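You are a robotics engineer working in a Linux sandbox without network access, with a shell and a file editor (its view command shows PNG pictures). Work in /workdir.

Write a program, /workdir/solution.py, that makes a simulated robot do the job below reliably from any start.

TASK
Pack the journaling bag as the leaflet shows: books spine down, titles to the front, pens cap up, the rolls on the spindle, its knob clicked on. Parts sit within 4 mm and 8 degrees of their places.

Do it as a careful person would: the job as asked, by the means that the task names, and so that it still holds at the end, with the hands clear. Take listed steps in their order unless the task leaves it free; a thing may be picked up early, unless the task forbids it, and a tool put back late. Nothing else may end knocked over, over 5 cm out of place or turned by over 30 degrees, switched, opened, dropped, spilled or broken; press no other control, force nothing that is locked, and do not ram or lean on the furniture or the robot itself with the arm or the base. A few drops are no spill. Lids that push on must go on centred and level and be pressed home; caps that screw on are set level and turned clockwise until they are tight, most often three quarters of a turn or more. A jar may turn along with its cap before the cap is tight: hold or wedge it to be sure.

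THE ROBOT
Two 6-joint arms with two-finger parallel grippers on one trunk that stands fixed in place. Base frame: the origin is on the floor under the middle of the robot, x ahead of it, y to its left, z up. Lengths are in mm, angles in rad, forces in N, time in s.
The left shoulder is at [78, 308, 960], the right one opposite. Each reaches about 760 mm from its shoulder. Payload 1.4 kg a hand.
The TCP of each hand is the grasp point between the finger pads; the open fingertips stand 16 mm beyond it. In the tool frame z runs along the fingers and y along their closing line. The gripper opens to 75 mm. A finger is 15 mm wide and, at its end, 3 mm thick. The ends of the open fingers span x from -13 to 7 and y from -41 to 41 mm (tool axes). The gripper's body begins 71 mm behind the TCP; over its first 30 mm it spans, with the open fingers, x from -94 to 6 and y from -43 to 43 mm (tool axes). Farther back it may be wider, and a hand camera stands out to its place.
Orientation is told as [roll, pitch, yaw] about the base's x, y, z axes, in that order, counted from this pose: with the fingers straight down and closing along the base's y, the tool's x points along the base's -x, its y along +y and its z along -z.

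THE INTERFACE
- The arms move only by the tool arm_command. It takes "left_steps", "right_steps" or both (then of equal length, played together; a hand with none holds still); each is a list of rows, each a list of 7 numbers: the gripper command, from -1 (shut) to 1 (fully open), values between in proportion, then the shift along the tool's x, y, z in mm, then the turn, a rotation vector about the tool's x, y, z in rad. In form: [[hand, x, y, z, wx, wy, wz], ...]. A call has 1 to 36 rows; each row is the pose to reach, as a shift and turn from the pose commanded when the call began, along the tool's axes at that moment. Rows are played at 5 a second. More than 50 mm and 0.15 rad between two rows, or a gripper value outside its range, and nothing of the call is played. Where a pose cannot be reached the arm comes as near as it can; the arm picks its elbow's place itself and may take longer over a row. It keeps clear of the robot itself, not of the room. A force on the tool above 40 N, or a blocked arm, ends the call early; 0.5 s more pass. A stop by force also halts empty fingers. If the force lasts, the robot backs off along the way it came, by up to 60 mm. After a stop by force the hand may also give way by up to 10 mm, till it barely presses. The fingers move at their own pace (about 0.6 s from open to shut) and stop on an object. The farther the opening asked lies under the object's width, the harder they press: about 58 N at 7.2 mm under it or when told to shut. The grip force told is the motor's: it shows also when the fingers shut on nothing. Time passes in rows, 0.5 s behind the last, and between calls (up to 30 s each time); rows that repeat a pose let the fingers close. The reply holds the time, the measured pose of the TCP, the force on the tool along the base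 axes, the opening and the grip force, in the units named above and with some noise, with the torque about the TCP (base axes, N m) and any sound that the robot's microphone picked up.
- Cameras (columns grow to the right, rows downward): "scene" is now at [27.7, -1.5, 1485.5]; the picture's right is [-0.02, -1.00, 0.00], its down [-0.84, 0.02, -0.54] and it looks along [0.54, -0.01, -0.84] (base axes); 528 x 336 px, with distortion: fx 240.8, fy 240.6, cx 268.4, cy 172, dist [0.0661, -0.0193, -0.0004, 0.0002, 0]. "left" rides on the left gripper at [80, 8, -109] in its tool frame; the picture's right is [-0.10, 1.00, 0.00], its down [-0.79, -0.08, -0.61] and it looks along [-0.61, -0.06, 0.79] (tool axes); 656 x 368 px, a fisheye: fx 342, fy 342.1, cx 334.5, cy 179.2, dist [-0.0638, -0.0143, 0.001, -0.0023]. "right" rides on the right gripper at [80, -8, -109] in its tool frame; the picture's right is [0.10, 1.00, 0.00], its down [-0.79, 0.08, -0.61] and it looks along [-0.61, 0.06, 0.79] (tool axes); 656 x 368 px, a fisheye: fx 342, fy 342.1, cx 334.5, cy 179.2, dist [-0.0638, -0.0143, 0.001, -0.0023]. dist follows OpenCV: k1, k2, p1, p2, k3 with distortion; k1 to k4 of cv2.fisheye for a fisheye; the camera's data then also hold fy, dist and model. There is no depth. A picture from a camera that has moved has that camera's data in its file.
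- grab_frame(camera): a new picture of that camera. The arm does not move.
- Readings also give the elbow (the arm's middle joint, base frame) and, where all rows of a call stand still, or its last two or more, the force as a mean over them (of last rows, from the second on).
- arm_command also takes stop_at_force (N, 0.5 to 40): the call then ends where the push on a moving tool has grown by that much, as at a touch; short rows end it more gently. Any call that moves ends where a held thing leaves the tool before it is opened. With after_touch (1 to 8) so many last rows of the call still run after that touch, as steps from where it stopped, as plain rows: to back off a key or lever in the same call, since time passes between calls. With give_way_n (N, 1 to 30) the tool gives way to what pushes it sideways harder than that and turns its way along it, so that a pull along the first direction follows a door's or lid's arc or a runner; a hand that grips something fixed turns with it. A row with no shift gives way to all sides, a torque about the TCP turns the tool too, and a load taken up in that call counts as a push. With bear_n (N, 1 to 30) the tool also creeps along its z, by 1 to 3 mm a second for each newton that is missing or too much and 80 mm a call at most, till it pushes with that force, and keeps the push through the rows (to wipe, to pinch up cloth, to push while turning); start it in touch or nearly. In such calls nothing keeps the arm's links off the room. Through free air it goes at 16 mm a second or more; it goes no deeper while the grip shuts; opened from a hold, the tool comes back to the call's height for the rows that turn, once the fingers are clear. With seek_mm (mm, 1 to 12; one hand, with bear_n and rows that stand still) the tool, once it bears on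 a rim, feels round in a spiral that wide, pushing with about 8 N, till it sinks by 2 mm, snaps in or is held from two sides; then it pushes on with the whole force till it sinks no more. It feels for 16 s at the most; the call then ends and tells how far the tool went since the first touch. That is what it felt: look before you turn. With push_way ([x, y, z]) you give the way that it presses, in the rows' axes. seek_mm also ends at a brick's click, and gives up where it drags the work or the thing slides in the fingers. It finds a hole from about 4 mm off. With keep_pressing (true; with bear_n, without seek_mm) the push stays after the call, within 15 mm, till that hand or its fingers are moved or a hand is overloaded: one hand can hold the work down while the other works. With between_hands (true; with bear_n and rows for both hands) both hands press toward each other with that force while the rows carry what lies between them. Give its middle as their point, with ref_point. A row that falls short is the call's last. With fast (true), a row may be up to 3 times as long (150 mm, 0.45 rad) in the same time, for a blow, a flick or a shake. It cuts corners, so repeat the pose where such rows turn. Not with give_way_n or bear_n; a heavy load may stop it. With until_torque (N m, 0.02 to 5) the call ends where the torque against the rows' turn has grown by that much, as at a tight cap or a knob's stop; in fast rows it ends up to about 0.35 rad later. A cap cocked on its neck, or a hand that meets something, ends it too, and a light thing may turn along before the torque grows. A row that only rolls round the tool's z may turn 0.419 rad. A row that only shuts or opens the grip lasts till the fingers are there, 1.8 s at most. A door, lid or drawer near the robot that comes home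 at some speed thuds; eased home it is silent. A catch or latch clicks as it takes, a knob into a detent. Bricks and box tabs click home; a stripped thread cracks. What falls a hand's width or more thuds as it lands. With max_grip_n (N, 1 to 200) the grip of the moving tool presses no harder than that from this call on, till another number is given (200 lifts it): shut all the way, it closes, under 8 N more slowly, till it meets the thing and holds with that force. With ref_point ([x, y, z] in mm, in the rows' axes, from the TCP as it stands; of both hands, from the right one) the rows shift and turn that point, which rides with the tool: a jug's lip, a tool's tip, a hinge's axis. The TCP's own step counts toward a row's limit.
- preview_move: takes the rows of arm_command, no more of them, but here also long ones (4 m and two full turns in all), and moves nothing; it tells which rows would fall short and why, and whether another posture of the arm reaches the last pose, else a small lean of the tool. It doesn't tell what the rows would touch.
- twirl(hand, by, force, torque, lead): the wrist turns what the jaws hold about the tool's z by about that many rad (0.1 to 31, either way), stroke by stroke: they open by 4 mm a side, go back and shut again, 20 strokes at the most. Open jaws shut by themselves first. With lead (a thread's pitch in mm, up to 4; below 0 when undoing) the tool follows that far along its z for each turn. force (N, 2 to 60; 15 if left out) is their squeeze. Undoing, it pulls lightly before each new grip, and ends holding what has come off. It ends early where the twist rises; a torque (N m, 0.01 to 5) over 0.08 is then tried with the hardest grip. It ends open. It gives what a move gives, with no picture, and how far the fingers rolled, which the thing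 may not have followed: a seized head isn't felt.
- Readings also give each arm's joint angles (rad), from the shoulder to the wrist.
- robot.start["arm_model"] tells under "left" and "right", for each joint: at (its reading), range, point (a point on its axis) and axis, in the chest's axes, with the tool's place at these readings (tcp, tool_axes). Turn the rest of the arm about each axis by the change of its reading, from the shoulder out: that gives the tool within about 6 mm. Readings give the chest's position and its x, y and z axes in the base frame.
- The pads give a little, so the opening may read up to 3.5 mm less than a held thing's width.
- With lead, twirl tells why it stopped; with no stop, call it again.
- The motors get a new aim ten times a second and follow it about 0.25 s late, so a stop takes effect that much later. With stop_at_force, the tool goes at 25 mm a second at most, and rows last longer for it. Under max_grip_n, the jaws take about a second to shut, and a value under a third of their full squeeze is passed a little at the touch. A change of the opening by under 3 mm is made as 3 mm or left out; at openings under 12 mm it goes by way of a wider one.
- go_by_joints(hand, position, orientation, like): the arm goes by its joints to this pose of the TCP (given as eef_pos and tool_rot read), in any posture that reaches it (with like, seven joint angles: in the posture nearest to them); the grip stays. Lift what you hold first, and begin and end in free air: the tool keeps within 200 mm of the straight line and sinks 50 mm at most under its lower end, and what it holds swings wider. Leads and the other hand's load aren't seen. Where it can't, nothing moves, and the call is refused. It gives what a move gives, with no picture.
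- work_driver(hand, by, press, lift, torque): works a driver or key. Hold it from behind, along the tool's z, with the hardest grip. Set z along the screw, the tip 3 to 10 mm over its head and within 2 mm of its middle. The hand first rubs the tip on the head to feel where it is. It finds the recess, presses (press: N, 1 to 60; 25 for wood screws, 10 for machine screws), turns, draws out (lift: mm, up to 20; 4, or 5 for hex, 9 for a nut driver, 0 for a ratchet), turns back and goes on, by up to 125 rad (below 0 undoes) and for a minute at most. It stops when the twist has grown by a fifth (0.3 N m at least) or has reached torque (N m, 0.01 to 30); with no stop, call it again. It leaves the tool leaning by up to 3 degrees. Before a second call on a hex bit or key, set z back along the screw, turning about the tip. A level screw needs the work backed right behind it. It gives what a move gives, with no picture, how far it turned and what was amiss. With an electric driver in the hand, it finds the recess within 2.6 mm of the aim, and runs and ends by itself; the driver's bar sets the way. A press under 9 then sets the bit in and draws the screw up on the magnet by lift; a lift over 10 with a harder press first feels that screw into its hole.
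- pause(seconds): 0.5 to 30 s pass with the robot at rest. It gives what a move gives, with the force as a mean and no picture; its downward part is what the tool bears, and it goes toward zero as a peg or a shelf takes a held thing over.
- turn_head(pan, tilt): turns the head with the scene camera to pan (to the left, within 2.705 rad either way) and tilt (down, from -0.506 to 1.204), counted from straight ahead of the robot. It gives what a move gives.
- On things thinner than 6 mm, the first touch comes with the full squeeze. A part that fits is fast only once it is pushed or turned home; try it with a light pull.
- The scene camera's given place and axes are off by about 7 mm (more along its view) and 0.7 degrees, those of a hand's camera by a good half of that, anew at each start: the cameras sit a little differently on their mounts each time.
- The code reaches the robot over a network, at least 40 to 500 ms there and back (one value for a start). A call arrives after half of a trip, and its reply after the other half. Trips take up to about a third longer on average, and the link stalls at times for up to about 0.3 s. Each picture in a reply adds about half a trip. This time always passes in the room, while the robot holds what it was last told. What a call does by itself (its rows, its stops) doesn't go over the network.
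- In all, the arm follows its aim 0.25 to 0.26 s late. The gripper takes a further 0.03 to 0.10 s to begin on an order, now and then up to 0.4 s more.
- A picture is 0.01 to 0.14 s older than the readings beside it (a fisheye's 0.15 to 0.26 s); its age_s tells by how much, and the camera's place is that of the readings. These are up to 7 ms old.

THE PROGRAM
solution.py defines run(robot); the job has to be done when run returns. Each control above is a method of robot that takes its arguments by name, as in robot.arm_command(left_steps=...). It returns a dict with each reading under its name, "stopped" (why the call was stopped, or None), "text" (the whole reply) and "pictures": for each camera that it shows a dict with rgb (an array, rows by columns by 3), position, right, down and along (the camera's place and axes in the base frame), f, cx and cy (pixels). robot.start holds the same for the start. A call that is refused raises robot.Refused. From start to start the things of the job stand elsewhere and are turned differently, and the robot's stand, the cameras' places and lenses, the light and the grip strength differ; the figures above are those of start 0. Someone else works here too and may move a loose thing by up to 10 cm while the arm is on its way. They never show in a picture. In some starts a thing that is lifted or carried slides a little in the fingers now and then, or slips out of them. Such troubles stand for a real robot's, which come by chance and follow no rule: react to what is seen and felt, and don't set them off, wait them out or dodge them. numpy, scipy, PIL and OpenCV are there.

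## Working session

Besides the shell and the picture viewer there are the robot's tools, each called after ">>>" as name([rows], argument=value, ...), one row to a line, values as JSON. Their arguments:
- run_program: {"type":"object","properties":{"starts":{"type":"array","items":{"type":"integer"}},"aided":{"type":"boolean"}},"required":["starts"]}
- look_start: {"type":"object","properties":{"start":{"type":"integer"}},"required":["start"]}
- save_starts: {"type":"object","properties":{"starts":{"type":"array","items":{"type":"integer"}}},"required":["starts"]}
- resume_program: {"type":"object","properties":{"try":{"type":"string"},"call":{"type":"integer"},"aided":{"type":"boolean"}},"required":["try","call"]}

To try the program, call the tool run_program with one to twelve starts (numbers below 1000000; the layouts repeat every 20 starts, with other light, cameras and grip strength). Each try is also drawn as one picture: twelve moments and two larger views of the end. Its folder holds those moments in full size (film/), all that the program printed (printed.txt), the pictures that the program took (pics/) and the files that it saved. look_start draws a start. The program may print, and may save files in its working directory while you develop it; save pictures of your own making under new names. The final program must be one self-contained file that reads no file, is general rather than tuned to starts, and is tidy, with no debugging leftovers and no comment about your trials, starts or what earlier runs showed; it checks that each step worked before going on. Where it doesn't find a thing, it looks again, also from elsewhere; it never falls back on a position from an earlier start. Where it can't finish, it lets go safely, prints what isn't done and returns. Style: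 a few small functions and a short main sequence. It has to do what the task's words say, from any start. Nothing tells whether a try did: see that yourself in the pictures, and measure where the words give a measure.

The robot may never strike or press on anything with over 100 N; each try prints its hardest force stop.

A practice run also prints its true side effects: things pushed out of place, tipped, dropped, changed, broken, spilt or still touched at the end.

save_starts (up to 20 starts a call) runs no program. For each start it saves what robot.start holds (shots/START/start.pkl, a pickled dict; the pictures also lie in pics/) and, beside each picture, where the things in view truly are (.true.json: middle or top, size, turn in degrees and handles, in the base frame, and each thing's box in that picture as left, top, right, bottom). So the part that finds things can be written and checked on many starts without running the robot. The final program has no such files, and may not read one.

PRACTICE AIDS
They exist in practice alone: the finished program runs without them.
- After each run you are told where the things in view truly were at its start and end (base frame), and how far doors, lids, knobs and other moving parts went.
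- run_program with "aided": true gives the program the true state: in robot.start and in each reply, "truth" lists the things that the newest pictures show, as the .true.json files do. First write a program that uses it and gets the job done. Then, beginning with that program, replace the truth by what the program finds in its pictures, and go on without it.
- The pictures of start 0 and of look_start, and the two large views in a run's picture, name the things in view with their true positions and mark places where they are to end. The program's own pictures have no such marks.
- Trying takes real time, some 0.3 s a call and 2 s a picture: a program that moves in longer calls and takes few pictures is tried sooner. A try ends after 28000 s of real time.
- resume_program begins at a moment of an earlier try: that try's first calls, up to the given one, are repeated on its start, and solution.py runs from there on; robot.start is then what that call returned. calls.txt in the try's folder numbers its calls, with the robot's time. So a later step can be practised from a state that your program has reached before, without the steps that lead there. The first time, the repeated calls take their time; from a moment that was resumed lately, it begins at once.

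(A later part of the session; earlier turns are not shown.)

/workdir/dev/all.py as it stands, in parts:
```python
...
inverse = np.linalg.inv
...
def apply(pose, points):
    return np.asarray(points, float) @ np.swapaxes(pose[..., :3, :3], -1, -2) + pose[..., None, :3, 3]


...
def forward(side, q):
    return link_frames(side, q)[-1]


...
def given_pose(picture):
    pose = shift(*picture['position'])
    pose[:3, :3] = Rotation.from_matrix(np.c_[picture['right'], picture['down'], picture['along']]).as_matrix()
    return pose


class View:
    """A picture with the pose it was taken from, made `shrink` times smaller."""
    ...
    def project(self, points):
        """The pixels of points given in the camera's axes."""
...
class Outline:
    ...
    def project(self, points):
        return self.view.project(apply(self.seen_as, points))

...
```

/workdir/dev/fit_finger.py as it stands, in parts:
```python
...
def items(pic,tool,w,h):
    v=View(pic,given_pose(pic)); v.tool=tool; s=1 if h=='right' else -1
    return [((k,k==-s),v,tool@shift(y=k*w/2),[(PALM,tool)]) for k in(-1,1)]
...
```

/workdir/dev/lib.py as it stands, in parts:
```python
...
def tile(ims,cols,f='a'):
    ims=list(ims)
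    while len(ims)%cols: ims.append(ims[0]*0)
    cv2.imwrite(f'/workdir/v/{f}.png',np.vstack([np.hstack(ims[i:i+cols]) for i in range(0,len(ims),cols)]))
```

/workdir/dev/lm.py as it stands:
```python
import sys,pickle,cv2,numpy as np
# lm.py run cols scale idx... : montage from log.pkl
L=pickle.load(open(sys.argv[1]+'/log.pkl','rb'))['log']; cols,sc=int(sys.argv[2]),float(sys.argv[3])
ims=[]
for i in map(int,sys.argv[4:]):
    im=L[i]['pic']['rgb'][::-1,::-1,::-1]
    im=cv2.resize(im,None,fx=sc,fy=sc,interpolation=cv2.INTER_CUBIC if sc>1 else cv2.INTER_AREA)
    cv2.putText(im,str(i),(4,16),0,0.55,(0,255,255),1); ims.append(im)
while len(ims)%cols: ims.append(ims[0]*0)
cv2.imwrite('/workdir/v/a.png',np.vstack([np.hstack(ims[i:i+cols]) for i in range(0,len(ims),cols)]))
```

View /workdir/v/a.png

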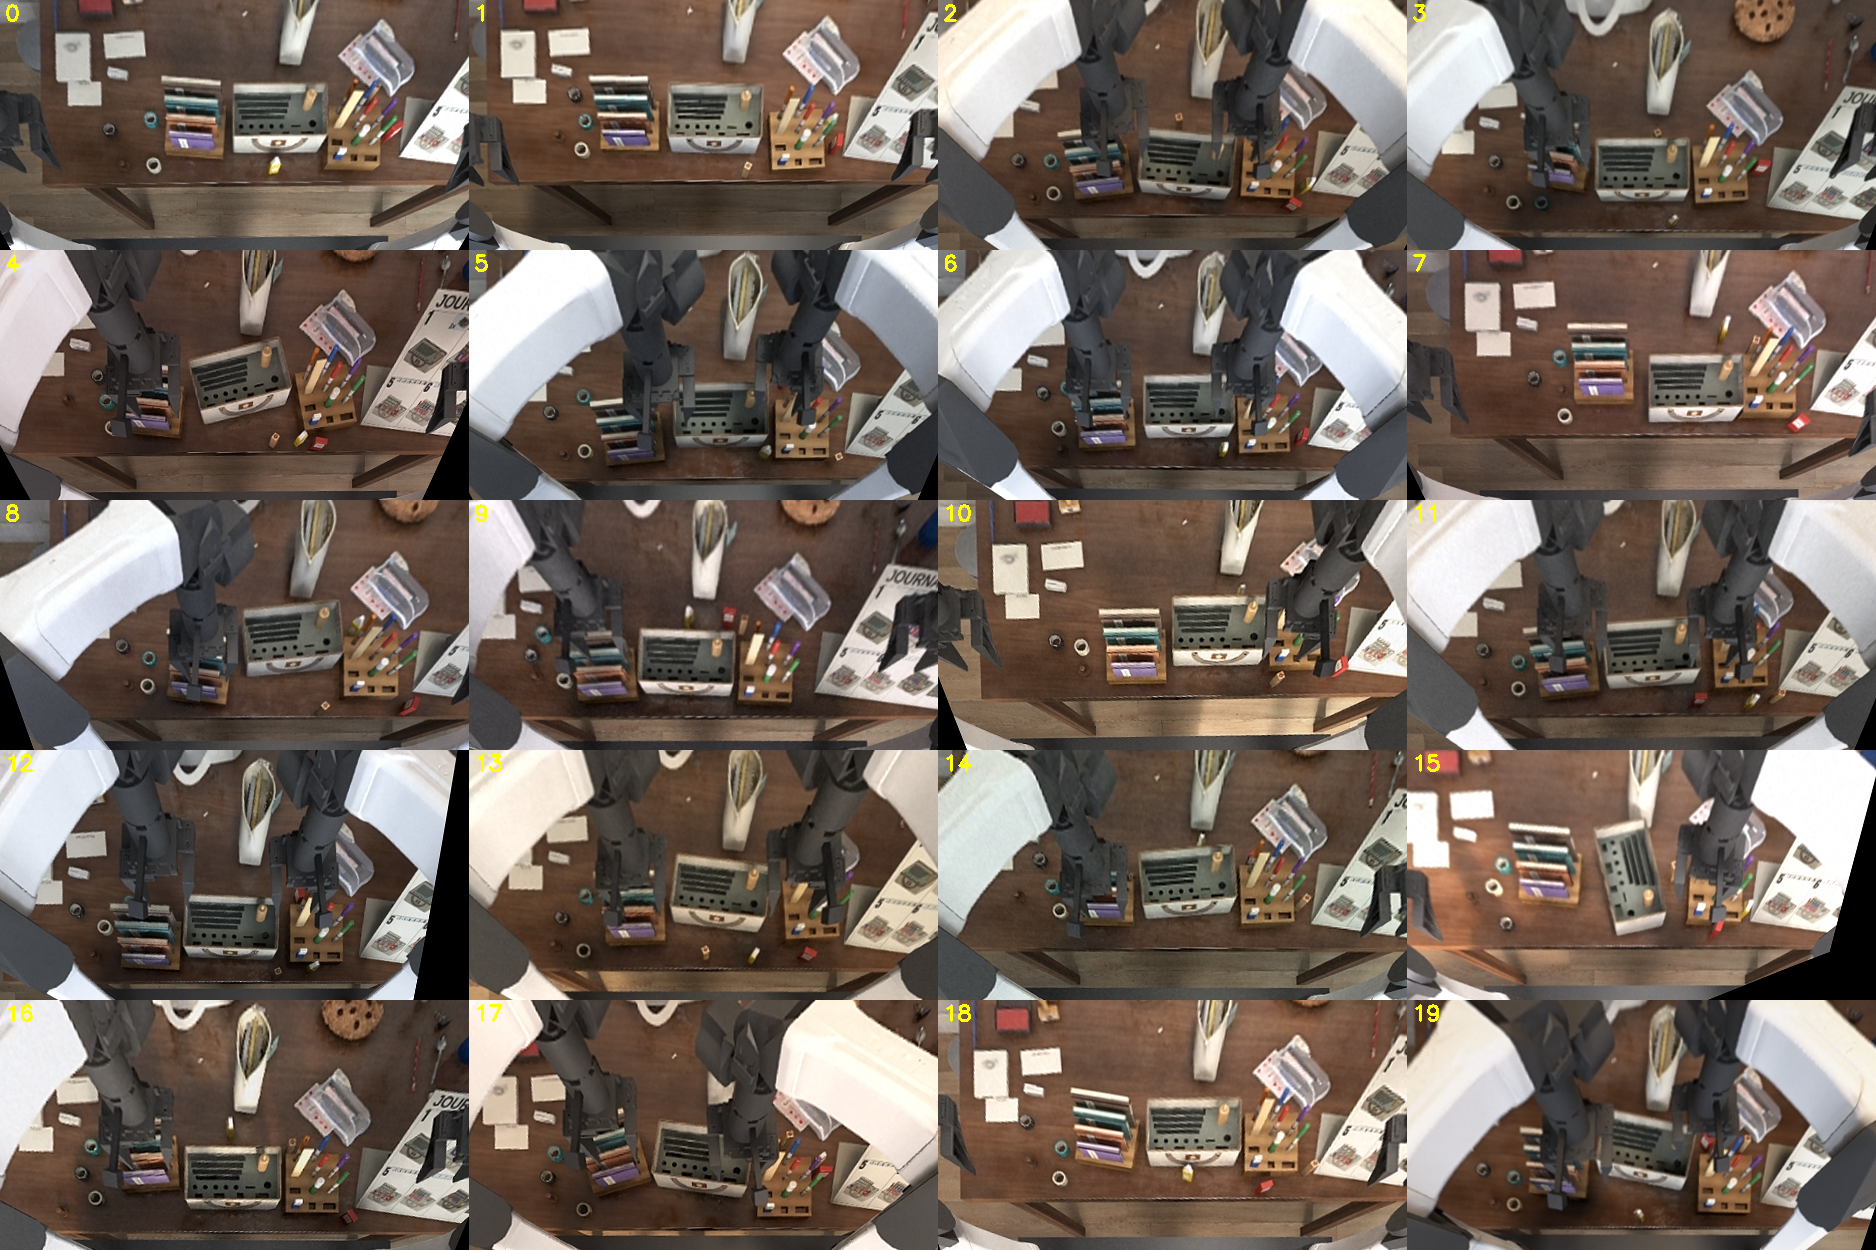

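```bash
cd /workdir/runs; for r in 006_start5 007_start13; do echo == $r; sed -n '/^def run/,$p' $r/solution.py; head -c 5000 $r/printed.txt; ls $r; done
```

```text
== 006_start5
def run(robot):
    b=Bot2(robot); h='right'; K=b.K[h]; out=[]
    def rows(qs,tag,**kw):
        p0,Q=b.cmd[h]; R=[]
        for q in qs:
            a,M,_,_=K.fk(q); R.append([1.,*map(float,Q.T@(a-p0)),*map(float,lg(Q.T@M))])
        b.st=robot.arm_command(right_steps=R,**kw); b.cmd[h]=(a,M)
        qm=K.ik(*b.pose(h),q)[0]; out.append((tag,np.array(q),qm,b.st['time_s'],b.st['right_force'],b.st['chest position'],b.st['chest axes']))
        return qm
    b.goj(h,np.array([420,-100,930.]),rpy([0,0,0])); q0=b.qc.copy()
    amp=np.array([1.5,3,3,2.5,2.5,2.5])*1e-3
    for k in list(range(0,10))+list(range(10,-11,-1))+list(range(-10,1)):
        rows([q0+amp*k]*2,'step')
    rng=np.random.default_rng(0)
    A=np.array([9,25,22,16,14,16])*1e-3
    for n in (6,10,16):
        for t in range(6):
            q=q0+rng.uniform(-.03,.03,6)
            rows([q]*2,'plain')
            rows([q+A*(1-i/n)*(-1)**i for i in range(n)]+[q],'dith%d'%n)
    for n in (8,):
        for t in range(6):
            q=q0+rng.uniform(-.03,.03,6)
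            rows([q+A*(1-(i//2)/n)*(-1)**(i//2) for i in range(2*n)]+[q],'slowdith')
    for z in list(range(930,860,-5))+list(range(860,900,5)):
        q=K.ik(np.array([420,-100,z]),rpy([0,0,0]),q0)[0]; rows([q]*2,'line')
    for i in range(3):
        b.st=robot.pause(seconds=2); out.append(('pause',q,K.ik(*b.pose(h),q)[0],b.st['time_s'],b.st['right_force'],0,0))
    pickle.dump(out,open('out.pkl','wb'))
calls.txt
film
film.png
out.pkl
pics
printed.txt
solution.py
== 007_start13
def run(robot):
    b=Bot2(robot)
    T={t['name']:t for t in robot.start['truth']}
    def look(h,p,yaw,lean=0.,tag='',g=None):
        try: b.goj(h,*b.reach(h,p,yaw,lean),g); b.shot(h,tag)
        except ValueError: print('skip',p)
    look('left',[250,450,980],0,0,'park')
    look('right',[350,-200,980],0,0,'up')
    for n,z in [('correction roller',855),('peg stamp',850),('small ink pad',850)]:
        c=np.array(T[n]['centre']); 
        for yaw in (-1.3,-0.4,0.5,1.6):
            look('right',[c[0],c[1],960],yaw,0,n)
            if n!='small ink pad' or 1: look('right',[c[0],c[1],z],yaw,0,n)
            b.goj('right',*b.reach('right',[c[0],c[1],960],yaw))
    for p,yaw in [([400,-330,940],0),([450,-330,945],0),([440,-330,945],1.3),([450,-300,945],-1.2)]: look('right',p,yaw,0,'block')
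    for g in (1,.5,0,-.5,-.8,-1): look('right',[300,-700+200,980],0,0,'fingers',g)
    for p,yaw in [([400,400,900],0),([400,400,830],0),([330,400,830],0),([380,420,830],1.2),([380,210,930],0),([330,210,900],0),([410,210,920],-1.5),([410,210,920],1.5),([410,160,920],-1.5)]: look('left',p,yaw,0,'left')
    for g in (1,.5,0,-.5,-.8,-1): look('left',[400,100,940],0,0,'fingers',g)
    b.goj('left',np.array([400,160,990.]),rpy([0,0,0]),1)
    b.goj('right',np.array([380,-130,1030.]),rpy([0.75,0,0])@rv([0,0,0])*1 if 0 else rpy([0,-0.8,1.57]),1); b.shot('right','other'); b.shot('left','other')
    b.goj('left',np.array([400,160,990.]),rpy([0,0,-1.57]),1); b.shot('right','other')
    b.goj('left',np.array([400,160,990.]),rpy([0,0,1.1]),1); b.shot('right','other')
    b.save()
skip [np.float64(295.0), np.float64(-6.0), 960]
skip [np.float64(295.0), np.float64(-6.0), 850]
Traceback (most recent call last):
  File "solution.py", line 148, in run
    b.goj('right',*b.reach('right',[c[0],c[1],960],yaw))
                   ~~~~~~~^^^^^^^^^^^^^^^^^^^^^^^^^^^^^
  File "solution.py", line 82, in reach
    raise ValueError(p)
ValueError: [295.  -6. 960.]
calls.txt
film
film.png
pics
printed.txt
solution.py
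```

```bash
cd /workdir/dev; cat > t.py <<'E'
from lib import *
O=pickle.load(open('../runs/006_start5/out.pkl','rb'))
q0=O[0][1]
np.set_printoptions(precision=1)
for o in O:
    if o[0] in('step',) and 1 or o[0] in('line','pause') : print(o[0],(o[1]-q0)*1e3,(o[2]-o[1])*1e3,o[4])
for o in O:
    if 'dith' in o[0]: print(o[0],(o[2]-o[1])*1e3,(forward(1,o[2])-forward(1,o[1]))[:3,3],o[4])
E
python t.py | awk 'NR<=42 && NR%2==1 || NR>42'
```

```text
step [0. 0. 0. 0. 0. 0.] [  6.4 -14.5  15.1  -9.1  -5.8   8.4] [-2.9, -0.8, -0.9]
step [3. 6. 6. 5. 5. 5.] [  3.9 -12.2   1.1  -6.7  -6.8   3.9] [-0.5, 0.3, 0.2]
step [ 6. 12. 12. 10. 10. 10.] [  1.5 -16.3  -1.4  -7.8  -8.7  -2.5] [0.2, -0.5, 1.0]
step [ 9. 18. 18. 15. 15. 15.] [ 2.7 -7.7 -2.4  6.7 -5.6 -1.7] [0.1, -0.8, 0.9]
step [12. 24. 24. 20. 20. 20.] [  0.1  -3.1 -10.6  11.2  -6.5  -3.5] [-1.7, -1.8, -0.5]
step [15. 30. 30. 25. 25. 25.] [ -2.4 -10.2  -9.6   1.7  -6.6  -8. ] [0.8, 0.5, 0.9]
step [12. 24. 24. 20. 20. 20.] [-0.1 -3.9 -4.3  4.3 -2.4 -3.6] [0.0, -0.8, 0.5]
step [ 9. 18. 18. 15. 15. 15.] [ 0.9  1.4  0.8 -1.5  2.3  1.6] [0.5, 0.2, -0.5]
step [ 6. 12. 12. 10. 10. 10.] [ 2.9  8.8 -0.3  7.4  6.   5.5] [-0.7, -1.1, -0.2]
step [3. 6. 6. 5. 5. 5.] [ 3.1 13.4 -0.3  6.7  5.5  6. ] [0.2, 0.8, -0.5]
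step [0. 0. 0. 0. 0. 0.] [ 6.3 16.3 -2.7  7.4 10.7  6.3] [0.6, 0.5, -0.2]
step [-3. -6. -6. -5. -5. -5.] [ 5.3 19.5  0.6  5.8  2.8  2.3] [1.5, 1.4, 0.1]
step [ -6. -12. -12. -10. -10. -10.] [ 6.  18.7  4.6  4.9  7.3  6. ] [-0.4, 1.1, -1.2]
step [ -9. -18. -18. -15. -15. -15.] [ 7.  17.7 -8.3  4.6  7.3  5.8] [3.4, 1.4, 0.4]
step [-12. -24. -24. -20. -20. -20.] [ 6.7 22.2 -5.2  8.3  7.3  9.5] [-0.4, -0.8, -1.1]
step [-15. -30. -30. -25. -25. -25.] [ 4.  16.4  2.1  3.4  6.1  6.6] [1.9, 0.0, -0.7]
step [-13.5 -27.  -27.  -22.5 -22.5 -22.5] [ 3.5 13.1 -4.2  7.2  4.7  5. ] [-0.6, -0.8, -1.3]
step [-10.5 -21.  -21.  -17.5 -17.5 -17.5] [ 1.6  6.8 -8.   6.4  1.2  1.3] [0.1, -0.5, -0.4]
step [ -7.5 -15.  -15.  -12.5 -12.5 -12.5] [ 0.4  3.1 -8.2  5.4 -4.  -3.8] [-0.9, -1.1, 0.1]
step [-4.5 -9.  -9.  -7.5 -7.5 -7.5] [-1.  -4.  -8.  -0.8 -2.9 -5.2] [1.2, -0.3, 0.5]
step [-1.5 -3.  -3.  -2.5 -2.5 -2.5] [ -2.5 -10.4  -4.7  -0.9  -4.5  -8.6] [0.4, 0.2, 0.2]
line [0. 0. 0. 0. 0. 0.] [ 6.4 -0.6  2.5  2.9  5.4 -5.6] [-0.2, 0.0, 0.3]
line [  0.   -1.7  22.8 -21.    0.   -0. ] [ 5.8  0.8 -6.1  5.6  5.4 -6.2] [1.8, 0.7, 0.8]
line [ -0.   -2.4  43.8 -41.4   0.    0. ] [ 5.3  1.2 -4.   5.   4.5 -6.7] [1.2, 0.6, 0.6]
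line [ -0.   -2.8  64.3 -61.5  -0.    0. ] [  6.    2.6 -10.6   7.4   5.8  -6. ] [1.7, 0.5, 1.1]
line [ -0.   -2.7  83.9 -81.2  -0.    0. ] [ 5.7  2.2 -9.4  6.7  5.8 -5.3] [1.4, 1.9, 0.2]
line [  -0.    -2.1  102.7 -100.6   -0.     0. ] [  5.   -0.2 -10.1   7.1   4.9  -5. ] [1.1, 0.9, 0.2]
line [  -0.    -1.   120.7 -119.8   -0.     0. ] [ 5.  -1.2 -0.7  2.3  5.4 -6. ] [0.8, 0.3, 0.9]
line [  -0.     0.5  138.1 -138.6   -0.     0. ] [ 5.6 -1.2 -5.7  6.4  5.8 -5.4] [2.4, 1.0, 0.3]
line [   0.     2.6  154.3 -156.9    0.    -0. ] [ 5.5 -4.6 -6.5  6.5  6.7 -4.5] [1.2, 0.6, -0.2]
line [   0.     5.   170.1 -175.1    0.    -0. ] [ 5.5 -6.8 -0.8  6.2  4.  -5.5] [-1.6, -0.5, 0.2]
line [   0.     7.8  185.3 -193.1    0.    -0. ] [ 5.1 -8.2 -6.9  6.9  6.2 -4.8] [0.3, 1.3, 0.8]
line [   0.    10.9  199.8 -210.8    0.    -0. ] [  5.4 -11.5  -8.3   7.2   6.1  -4.6] [0.3, 0.6, 0.7]
line [   0.    14.5  213.8 -228.3    0.     0. ] [  5.  -14.   -2.    5.2   5.3  -6. ] [0.2, 0.4, 0.8]
line [  -0.    18.4  227.2 -245.5    0.     0. ] [  4.3 -16.8  -1.    2.6   5.2  -4.7] [-0.5, -0.1, 0.9]
line [  -0.    22.6  240.  -262.6   -0.     0. ] [  4.7 -15.   -8.1   5.6   5.2  -4.4] [1.3, 1.1, 2.6]
line [  -0.    18.4  227.2 -245.5    0.     0. ] [  4.7 -10.6   3.5  -8.1   5.2  -4.3] [0.2, 0.0, -0.1]
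line [   0.    14.5  213.8 -228.3    0.     0. ] [ 4.2 -6.1  8.8 -4.1  4.  -4.8] [-3.6, -1.9, -0.6]
line [   0.    10.9  199.8 -210.8    0.    -0. ] [ 3.8 -3.4  8.1 -6.1  4.  -5.2] [-2.0, -1.6, 0.0]
line [   0.     7.8  185.3 -193.1    0.    -0. ] [ 3.8 -0.1  9.7 -7.4  4.5 -5.2] [-1.6, -1.6, -0.9]
line [   0.     5.   170.1 -175.1    0.    -0. ] [ 3.9  1.1 15.4 -8.   5.9 -5.1] [-2.8, -1.3, -1.4]
line [   0.     2.6  154.3 -156.9    0.    -0. ] [  3.9   3.2  15.3 -10.    5.9  -5.1] [-1.9, 0.1, -0.9]
line [  -0.     0.5  138.1 -138.6   -0.     0. ] [ 3.8  7.7 10.3 -7.7  5.  -5.2] [-1.0, -0.1, 0.1]
pause [  -0.     0.5  138.1 -138.6   -0.     0. ] [ 3.9  6.3 11.4 -9.3  5.9 -5.1] [-1.9, -0.6, -0.8]
pause [  -0.     0.5  138.1 -138.6   -0.     0. ] [ 3.7  7.2  9.6 -8.3  5.9 -5.3] [-0.2, -0.9, -1.0]
pause [  -0.     0.5  138.1 -138.6   -0.     0. ] [ 3.6  7.5  8.2 -7.2  5.9 -5.4] [-0.8, 0.4, 0.9]
dith6 [ 3.4  2.5 -1.1  3.2  2.4  1.7] [-1.   0.7 -0.7] [-3.3, -2.3, -2.1]
dith6 [2.7 1.7 5.5 0.1 1.1 0.7] [-1.6  0.2 -1.8] [-0.7, -0.6, -0.8]
dith6 [-0.1  5.6  9.5 -6.9  1.   1.7] [-0.4 -0.4 -4.5] [3.5, 1.7, -0.2]
dith6 [ 1.1 -0.2 -0.6  2.6 -1.2 -2.4] [-0.8  0.3  0.3] [3.2, 1.6, 1.2]
dith6 [ 0.8  1.5 -0.6  0.7  1.1  0.3] [-0.1  0.1 -0.4] [0.5, 0.2, -1.1]
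dith6 [ 2.9  3.7  5.8 -0.6  1.5 -0.4] [-1.6  0.2 -2.8] [-1.7, -0.7, -0.9]
dith10 [ 1.2 -1.3  4.3  0.8  0.9 -1.3] [-1.2 -0.3 -0.4] [-2.2, -0.5, -1.2]
dith10 [-0.4  6.7 -0.7  1.6 -1.1 -0.1] [-0.3 -0.1 -2.3] [1.1, -0.7, 0.7]
dith10 [ 2.5  0.8 -4.2  4.  -0.9 -0.9] [-0.5  1.   0.7] [-0.8, -0.2, 0.6]
dith10 [-1.8  2.3  2.3  1.2 -1.3  1.3] [-0.5 -0.7 -1.3] [-3.0, -1.7, -1.7]
dith10 [ 1.   0.5  3.5  0.6 -0.2  1.8] [-1.   0.1 -1. ] [1.6, 0.7, 0.6]
dith10 [ 2.9  3.7 -2.2  0.9  1.7 -0.8] [-0.3  0.8 -1. ] [0.2, 0.4, -0.6]
dith16 [ 3.8  4.  -2.1  0.2  3.3  0.5] [-0.3  1.  -1.2] [-0.7, 0.2, -0.7]
dith16 [ 1.2  2.3 -0.4  1.8 -0.2  2. ] [-0.6  0.4 -0.7] [-0.1, -0.6, -0.1]
dith16 [ 2.   3.  -3.5  2.6  0.7 -1.6] [-0.3  0.6 -0.3] [-0.4, -1.3, -0.8]
dith16 [ 0.6  2.3 -0.4 -0.  -1.3  2. ] [-0.2  0.5 -0.8] [0.7, -0.4, -0.3]
dith16 [ 1.8  2.7 -5.9  3.7  0.5 -2.2] [0.  0.6 0.3] [-3.9, -1.6, -1.0]
dith16 [ 0.1  2.8 -3.4  3.4  0.4  1.3] [-0.1 -0.  -0.3] [-1.2, -1.0, -0.4]
slowdith [ 0.6  4.5 -8.   5.7 -0.8  2.1] [0.1 0.6 0.2] [0.5, 0.4, 0.1]
slowdith [ 0.8  1.5  2.4 -0.  -1.5 -1.7] [-0.8  0.2 -1.1] [-1.2, 0.6, 0.0]
slowdith [-0.5  2.5 -0.9  4.3 -1.4  0.4] [-0.8 -0.3 -0.5] [-1.2, -1.3, 0.2]
slowdith [ 3.3  5.  -2.   3.1  1.9 -1.1] [-0.9  0.7 -1.5] [-3.2, -1.8, -1.3]
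slowdith [ 3.2  4.8  2.8 -1.3  0.6 -1.7] [-1.   0.8 -2.5] [2.6, 1.1, 0.7]
slowdith [ 3.1  7.  -0.3 -1.5  1.6  1.1] [-0.3  1.  -2.8] [0.0, -0.8, 0.6]
```

```bash
cd /workdir/dev; python - <<'E'
import pickle
L=pickle.load(open('../runs/008_start13/log.pkl','rb'))['log']
print(L[3]['st']['text']); print({k:v for k,v in L[3]['pic'].items() if k!='rgb'})
E
head -12 ../runs/008_start13/calls.txt | cut -c1-200; cat ../runs/008_start13/pics/007_right.json; df -h /workdir | tail -1; python lm.py ../runs/008_start13 3 0.9 1 3 5 14 16 20 26 28 30
```

```text
time_s: 23.5
left_eef_pos: [248.4, 451.1, 980.3]
left_tool_rot: [0.002, 0.011, 0.004]
left_force: [1.7, 0.6, 0.7]
left_mean force: [0.75, 0.44, 0.01]
left_wrist_torque: [0.02, -0.02, 0.01]
left_gripper_width: 74.9
left_finger_force: 0.1
left_joint angles: [-0.572, 0.026, 0.0, 1.799, 1.323, 1.578, -0.569]
left_elbow: [82.9, 315.2, 1224.0]
right_eef_pos: [293.0, -152.0, 859.8]
right_tool_rot: [0.005, -0.009, 0.059]
right_force: [0.5, 0.7, 1.2]
right_mean force: [0.23, 0.14, 0.89]
right_wrist_torque: [-0.02, 0.03, -0.03]
right_gripper_width: 74.9
right_finger_force: 0.0
right_joint angles: [0.497, 0.26, 0.0, 2.023, 0.848, 1.571, 0.438]
right_elbow: [136.8, -258.1, 1215.2]
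chest position: [-0.0, -0.0, 960.1]
chest axes: [[1.0, 0.0, 0.0], [0.0, 1.0, 0.0], [0.0, 0.0, 1.0]]
head pan, tilt: [0.201, 1.178]
{'position': array([ 212.3, -166.3,  969.2]), 'right': array([-0.1551,  0.9879,  0.004 ]), 'down': array([0.7752, 0.1191, 0.6204]), 'along': array([ 0.6125,  0.0993, -0.7843]), 'f': 342.0, 'cx': 334.5, 'cy': 179.2, 'fy': 342.1, 'dist': array([-0.0638, -0.0143,  0.001 , -0.0023]), 'model': 'fisheye', 'age_s': 0.233}
1 3.3 s arm_command
2 4.5 s pause
3 4.7 s grab_frame
4 6.7 s arm_command
5 7.9 s pause
6 8.2 s grab_frame
7 11.6 s arm_command
8 13.5 s arm_command
9 14.8 s pause
10 15.0 s grab_frame
11 17.0 s arm_command
12 20.4 s arm_command
{"position": [264.6, -207.8, 1090.9], "right": [-0.0959, 0.9954, 0.0028], "down": [0.7877, 0.0742, 0.6115], "along": [0.6086, 0.0609, -0.7911], "f": 342.0, "cx": 334.5, "cy": 179.2, "fy": 342.1, "dist": [-0.0638, -0.0143, 0.001, -0.0023], "model": "fisheye", "age_s": 0.253}/dev/vda        252G  2.2G   79G   3% /
```

View /workdir/v/a.png

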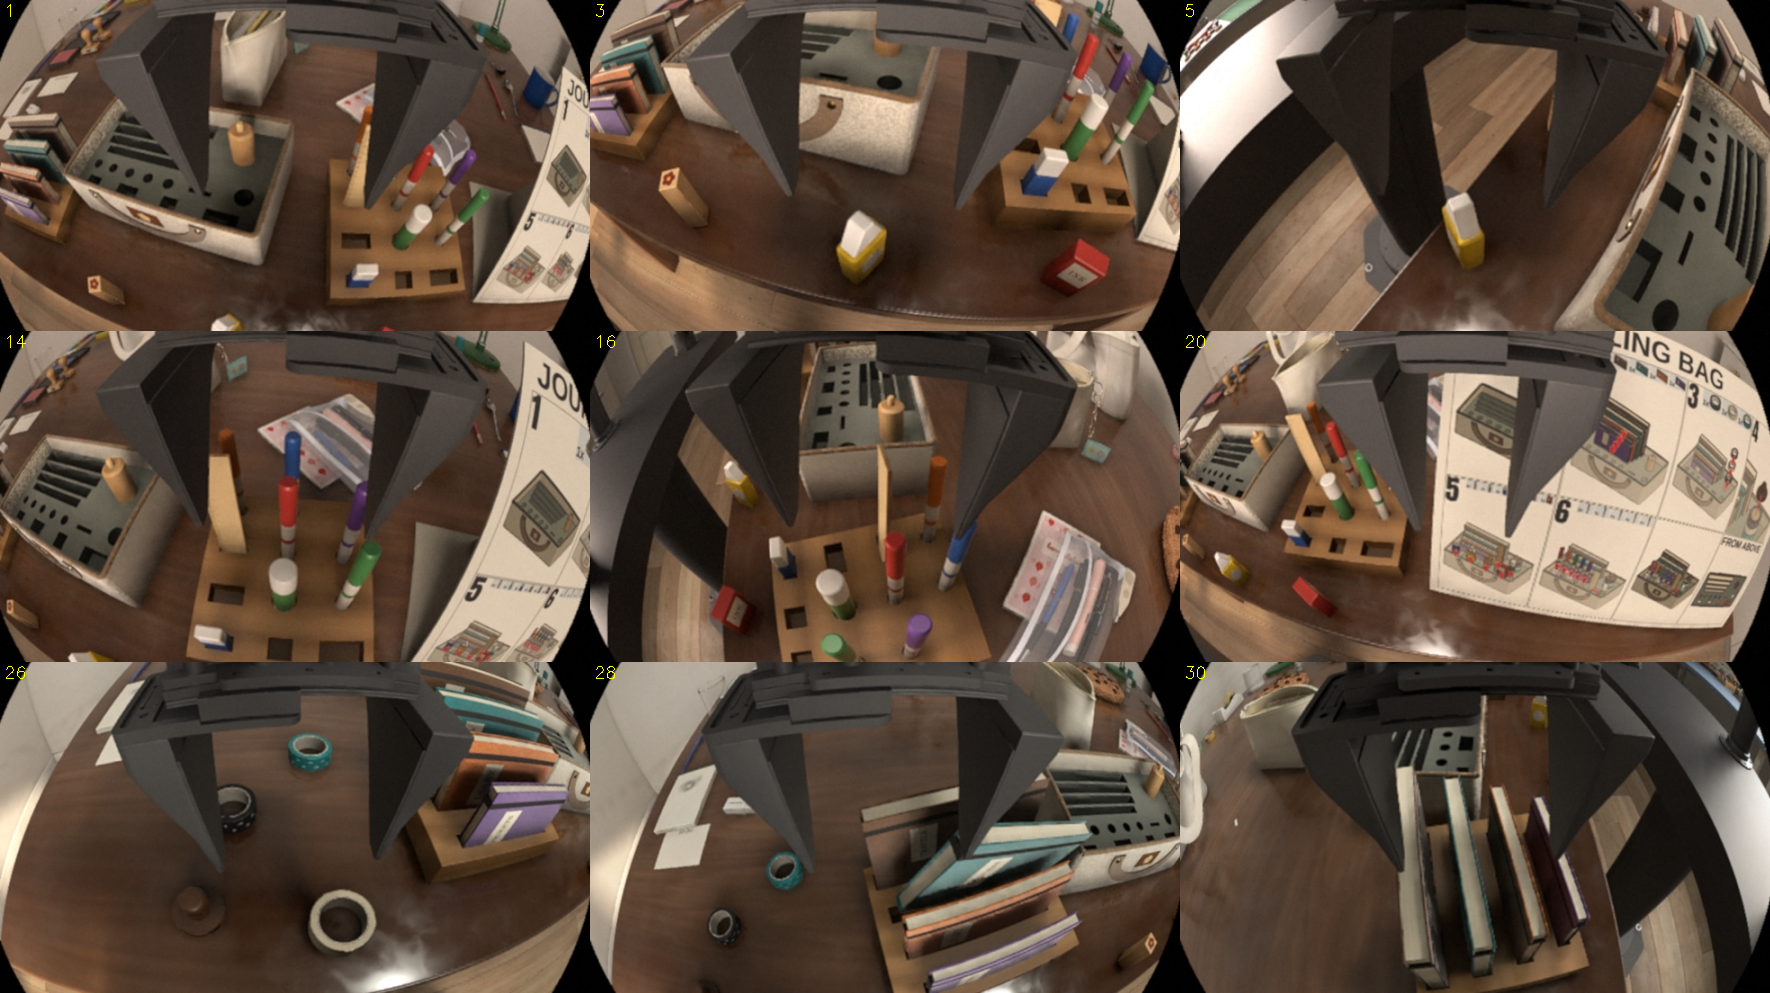

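View /workdir/runs/008_start13/film.png

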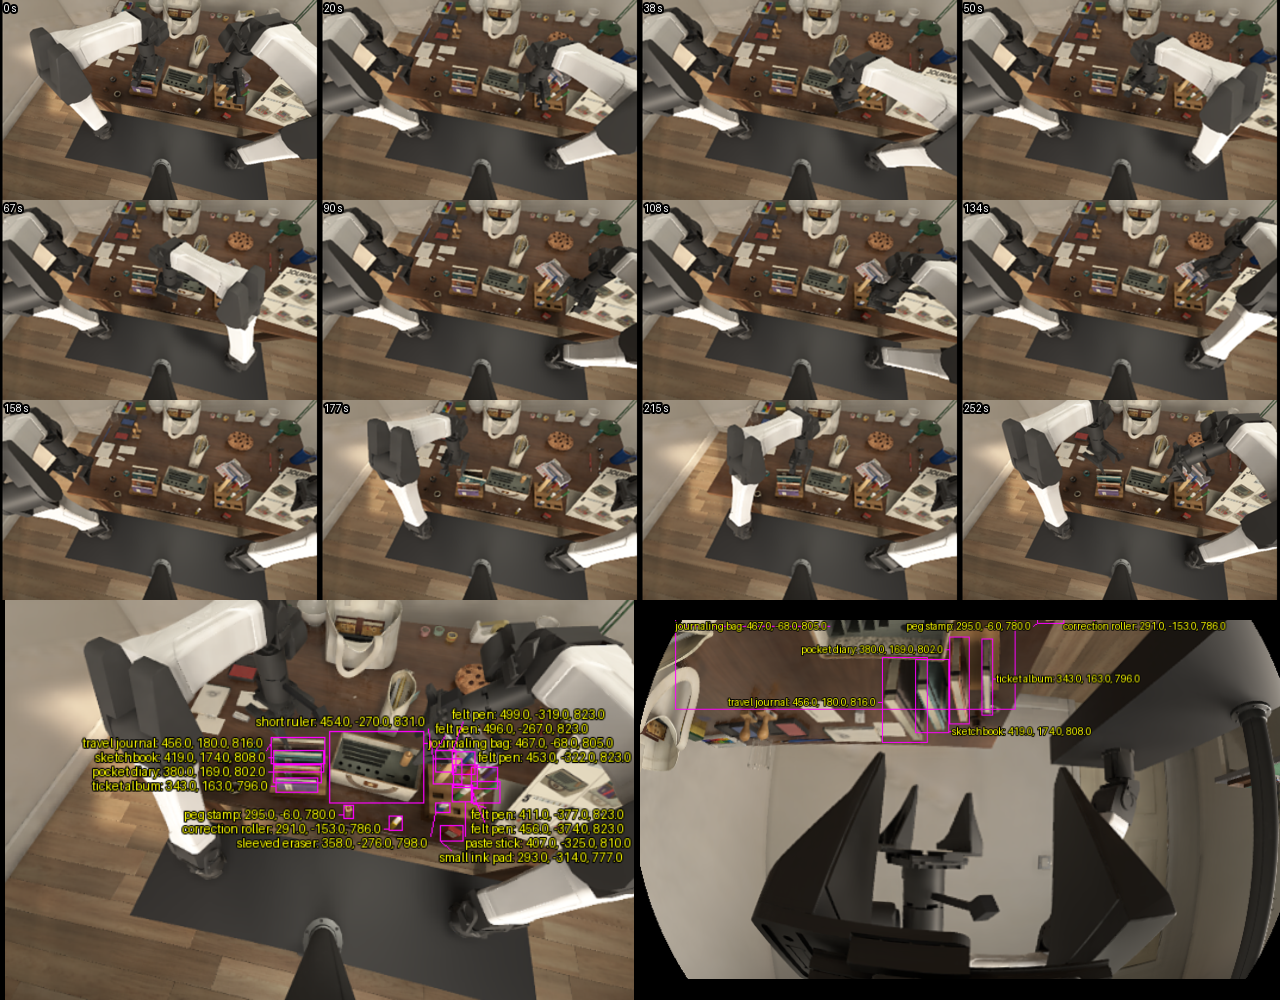

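```bash
cd /workdir/dev; cat > t.py <<'E'
from lib import *
L=pickle.load(open('../runs/008_start13/log.pkl','rb'))['log']
ims=[]
def draw(p,z,xf,yw):
    v=View(p,given_pose(p)); im=cv2.resize(np.clip(p['rgb'][...,::-1]*1.8,0,255).astype(np.uint8),None,fx=1.4,fy=1.4)
    t=np.linspace(0,1,60)[:,None]
    for zz,xx,c in z:
      C=np.array([(-100,-yw,zz),(xx,-yw,zz),(xx,yw,zz),(-100,yw,zz)])
      P=np.vstack([a+t*(b-a) for a,b in zip(C,C[1:])]); X=apply(inverse(v.pose),P); X=X[X[:,2]>0]
      for u in v.project(X): cv2.circle(im,tuple((u*1.4).astype(int)),1,c,-1)
    return cv2.resize(im,(918,515))
Z=[(893,160,(0,255,0)),(750,190,(0,0,255))]
d=pickle.load(open('../shots/13/start.pkl','rb'))
for p in [d['pictures']['scene']]+[L[i]['pic'] for i in (5,30,31,16,2)]: ims.append(draw(p,Z,160,420))
tile(ims,2)
E
python t.py
```

```text
(no output)
```

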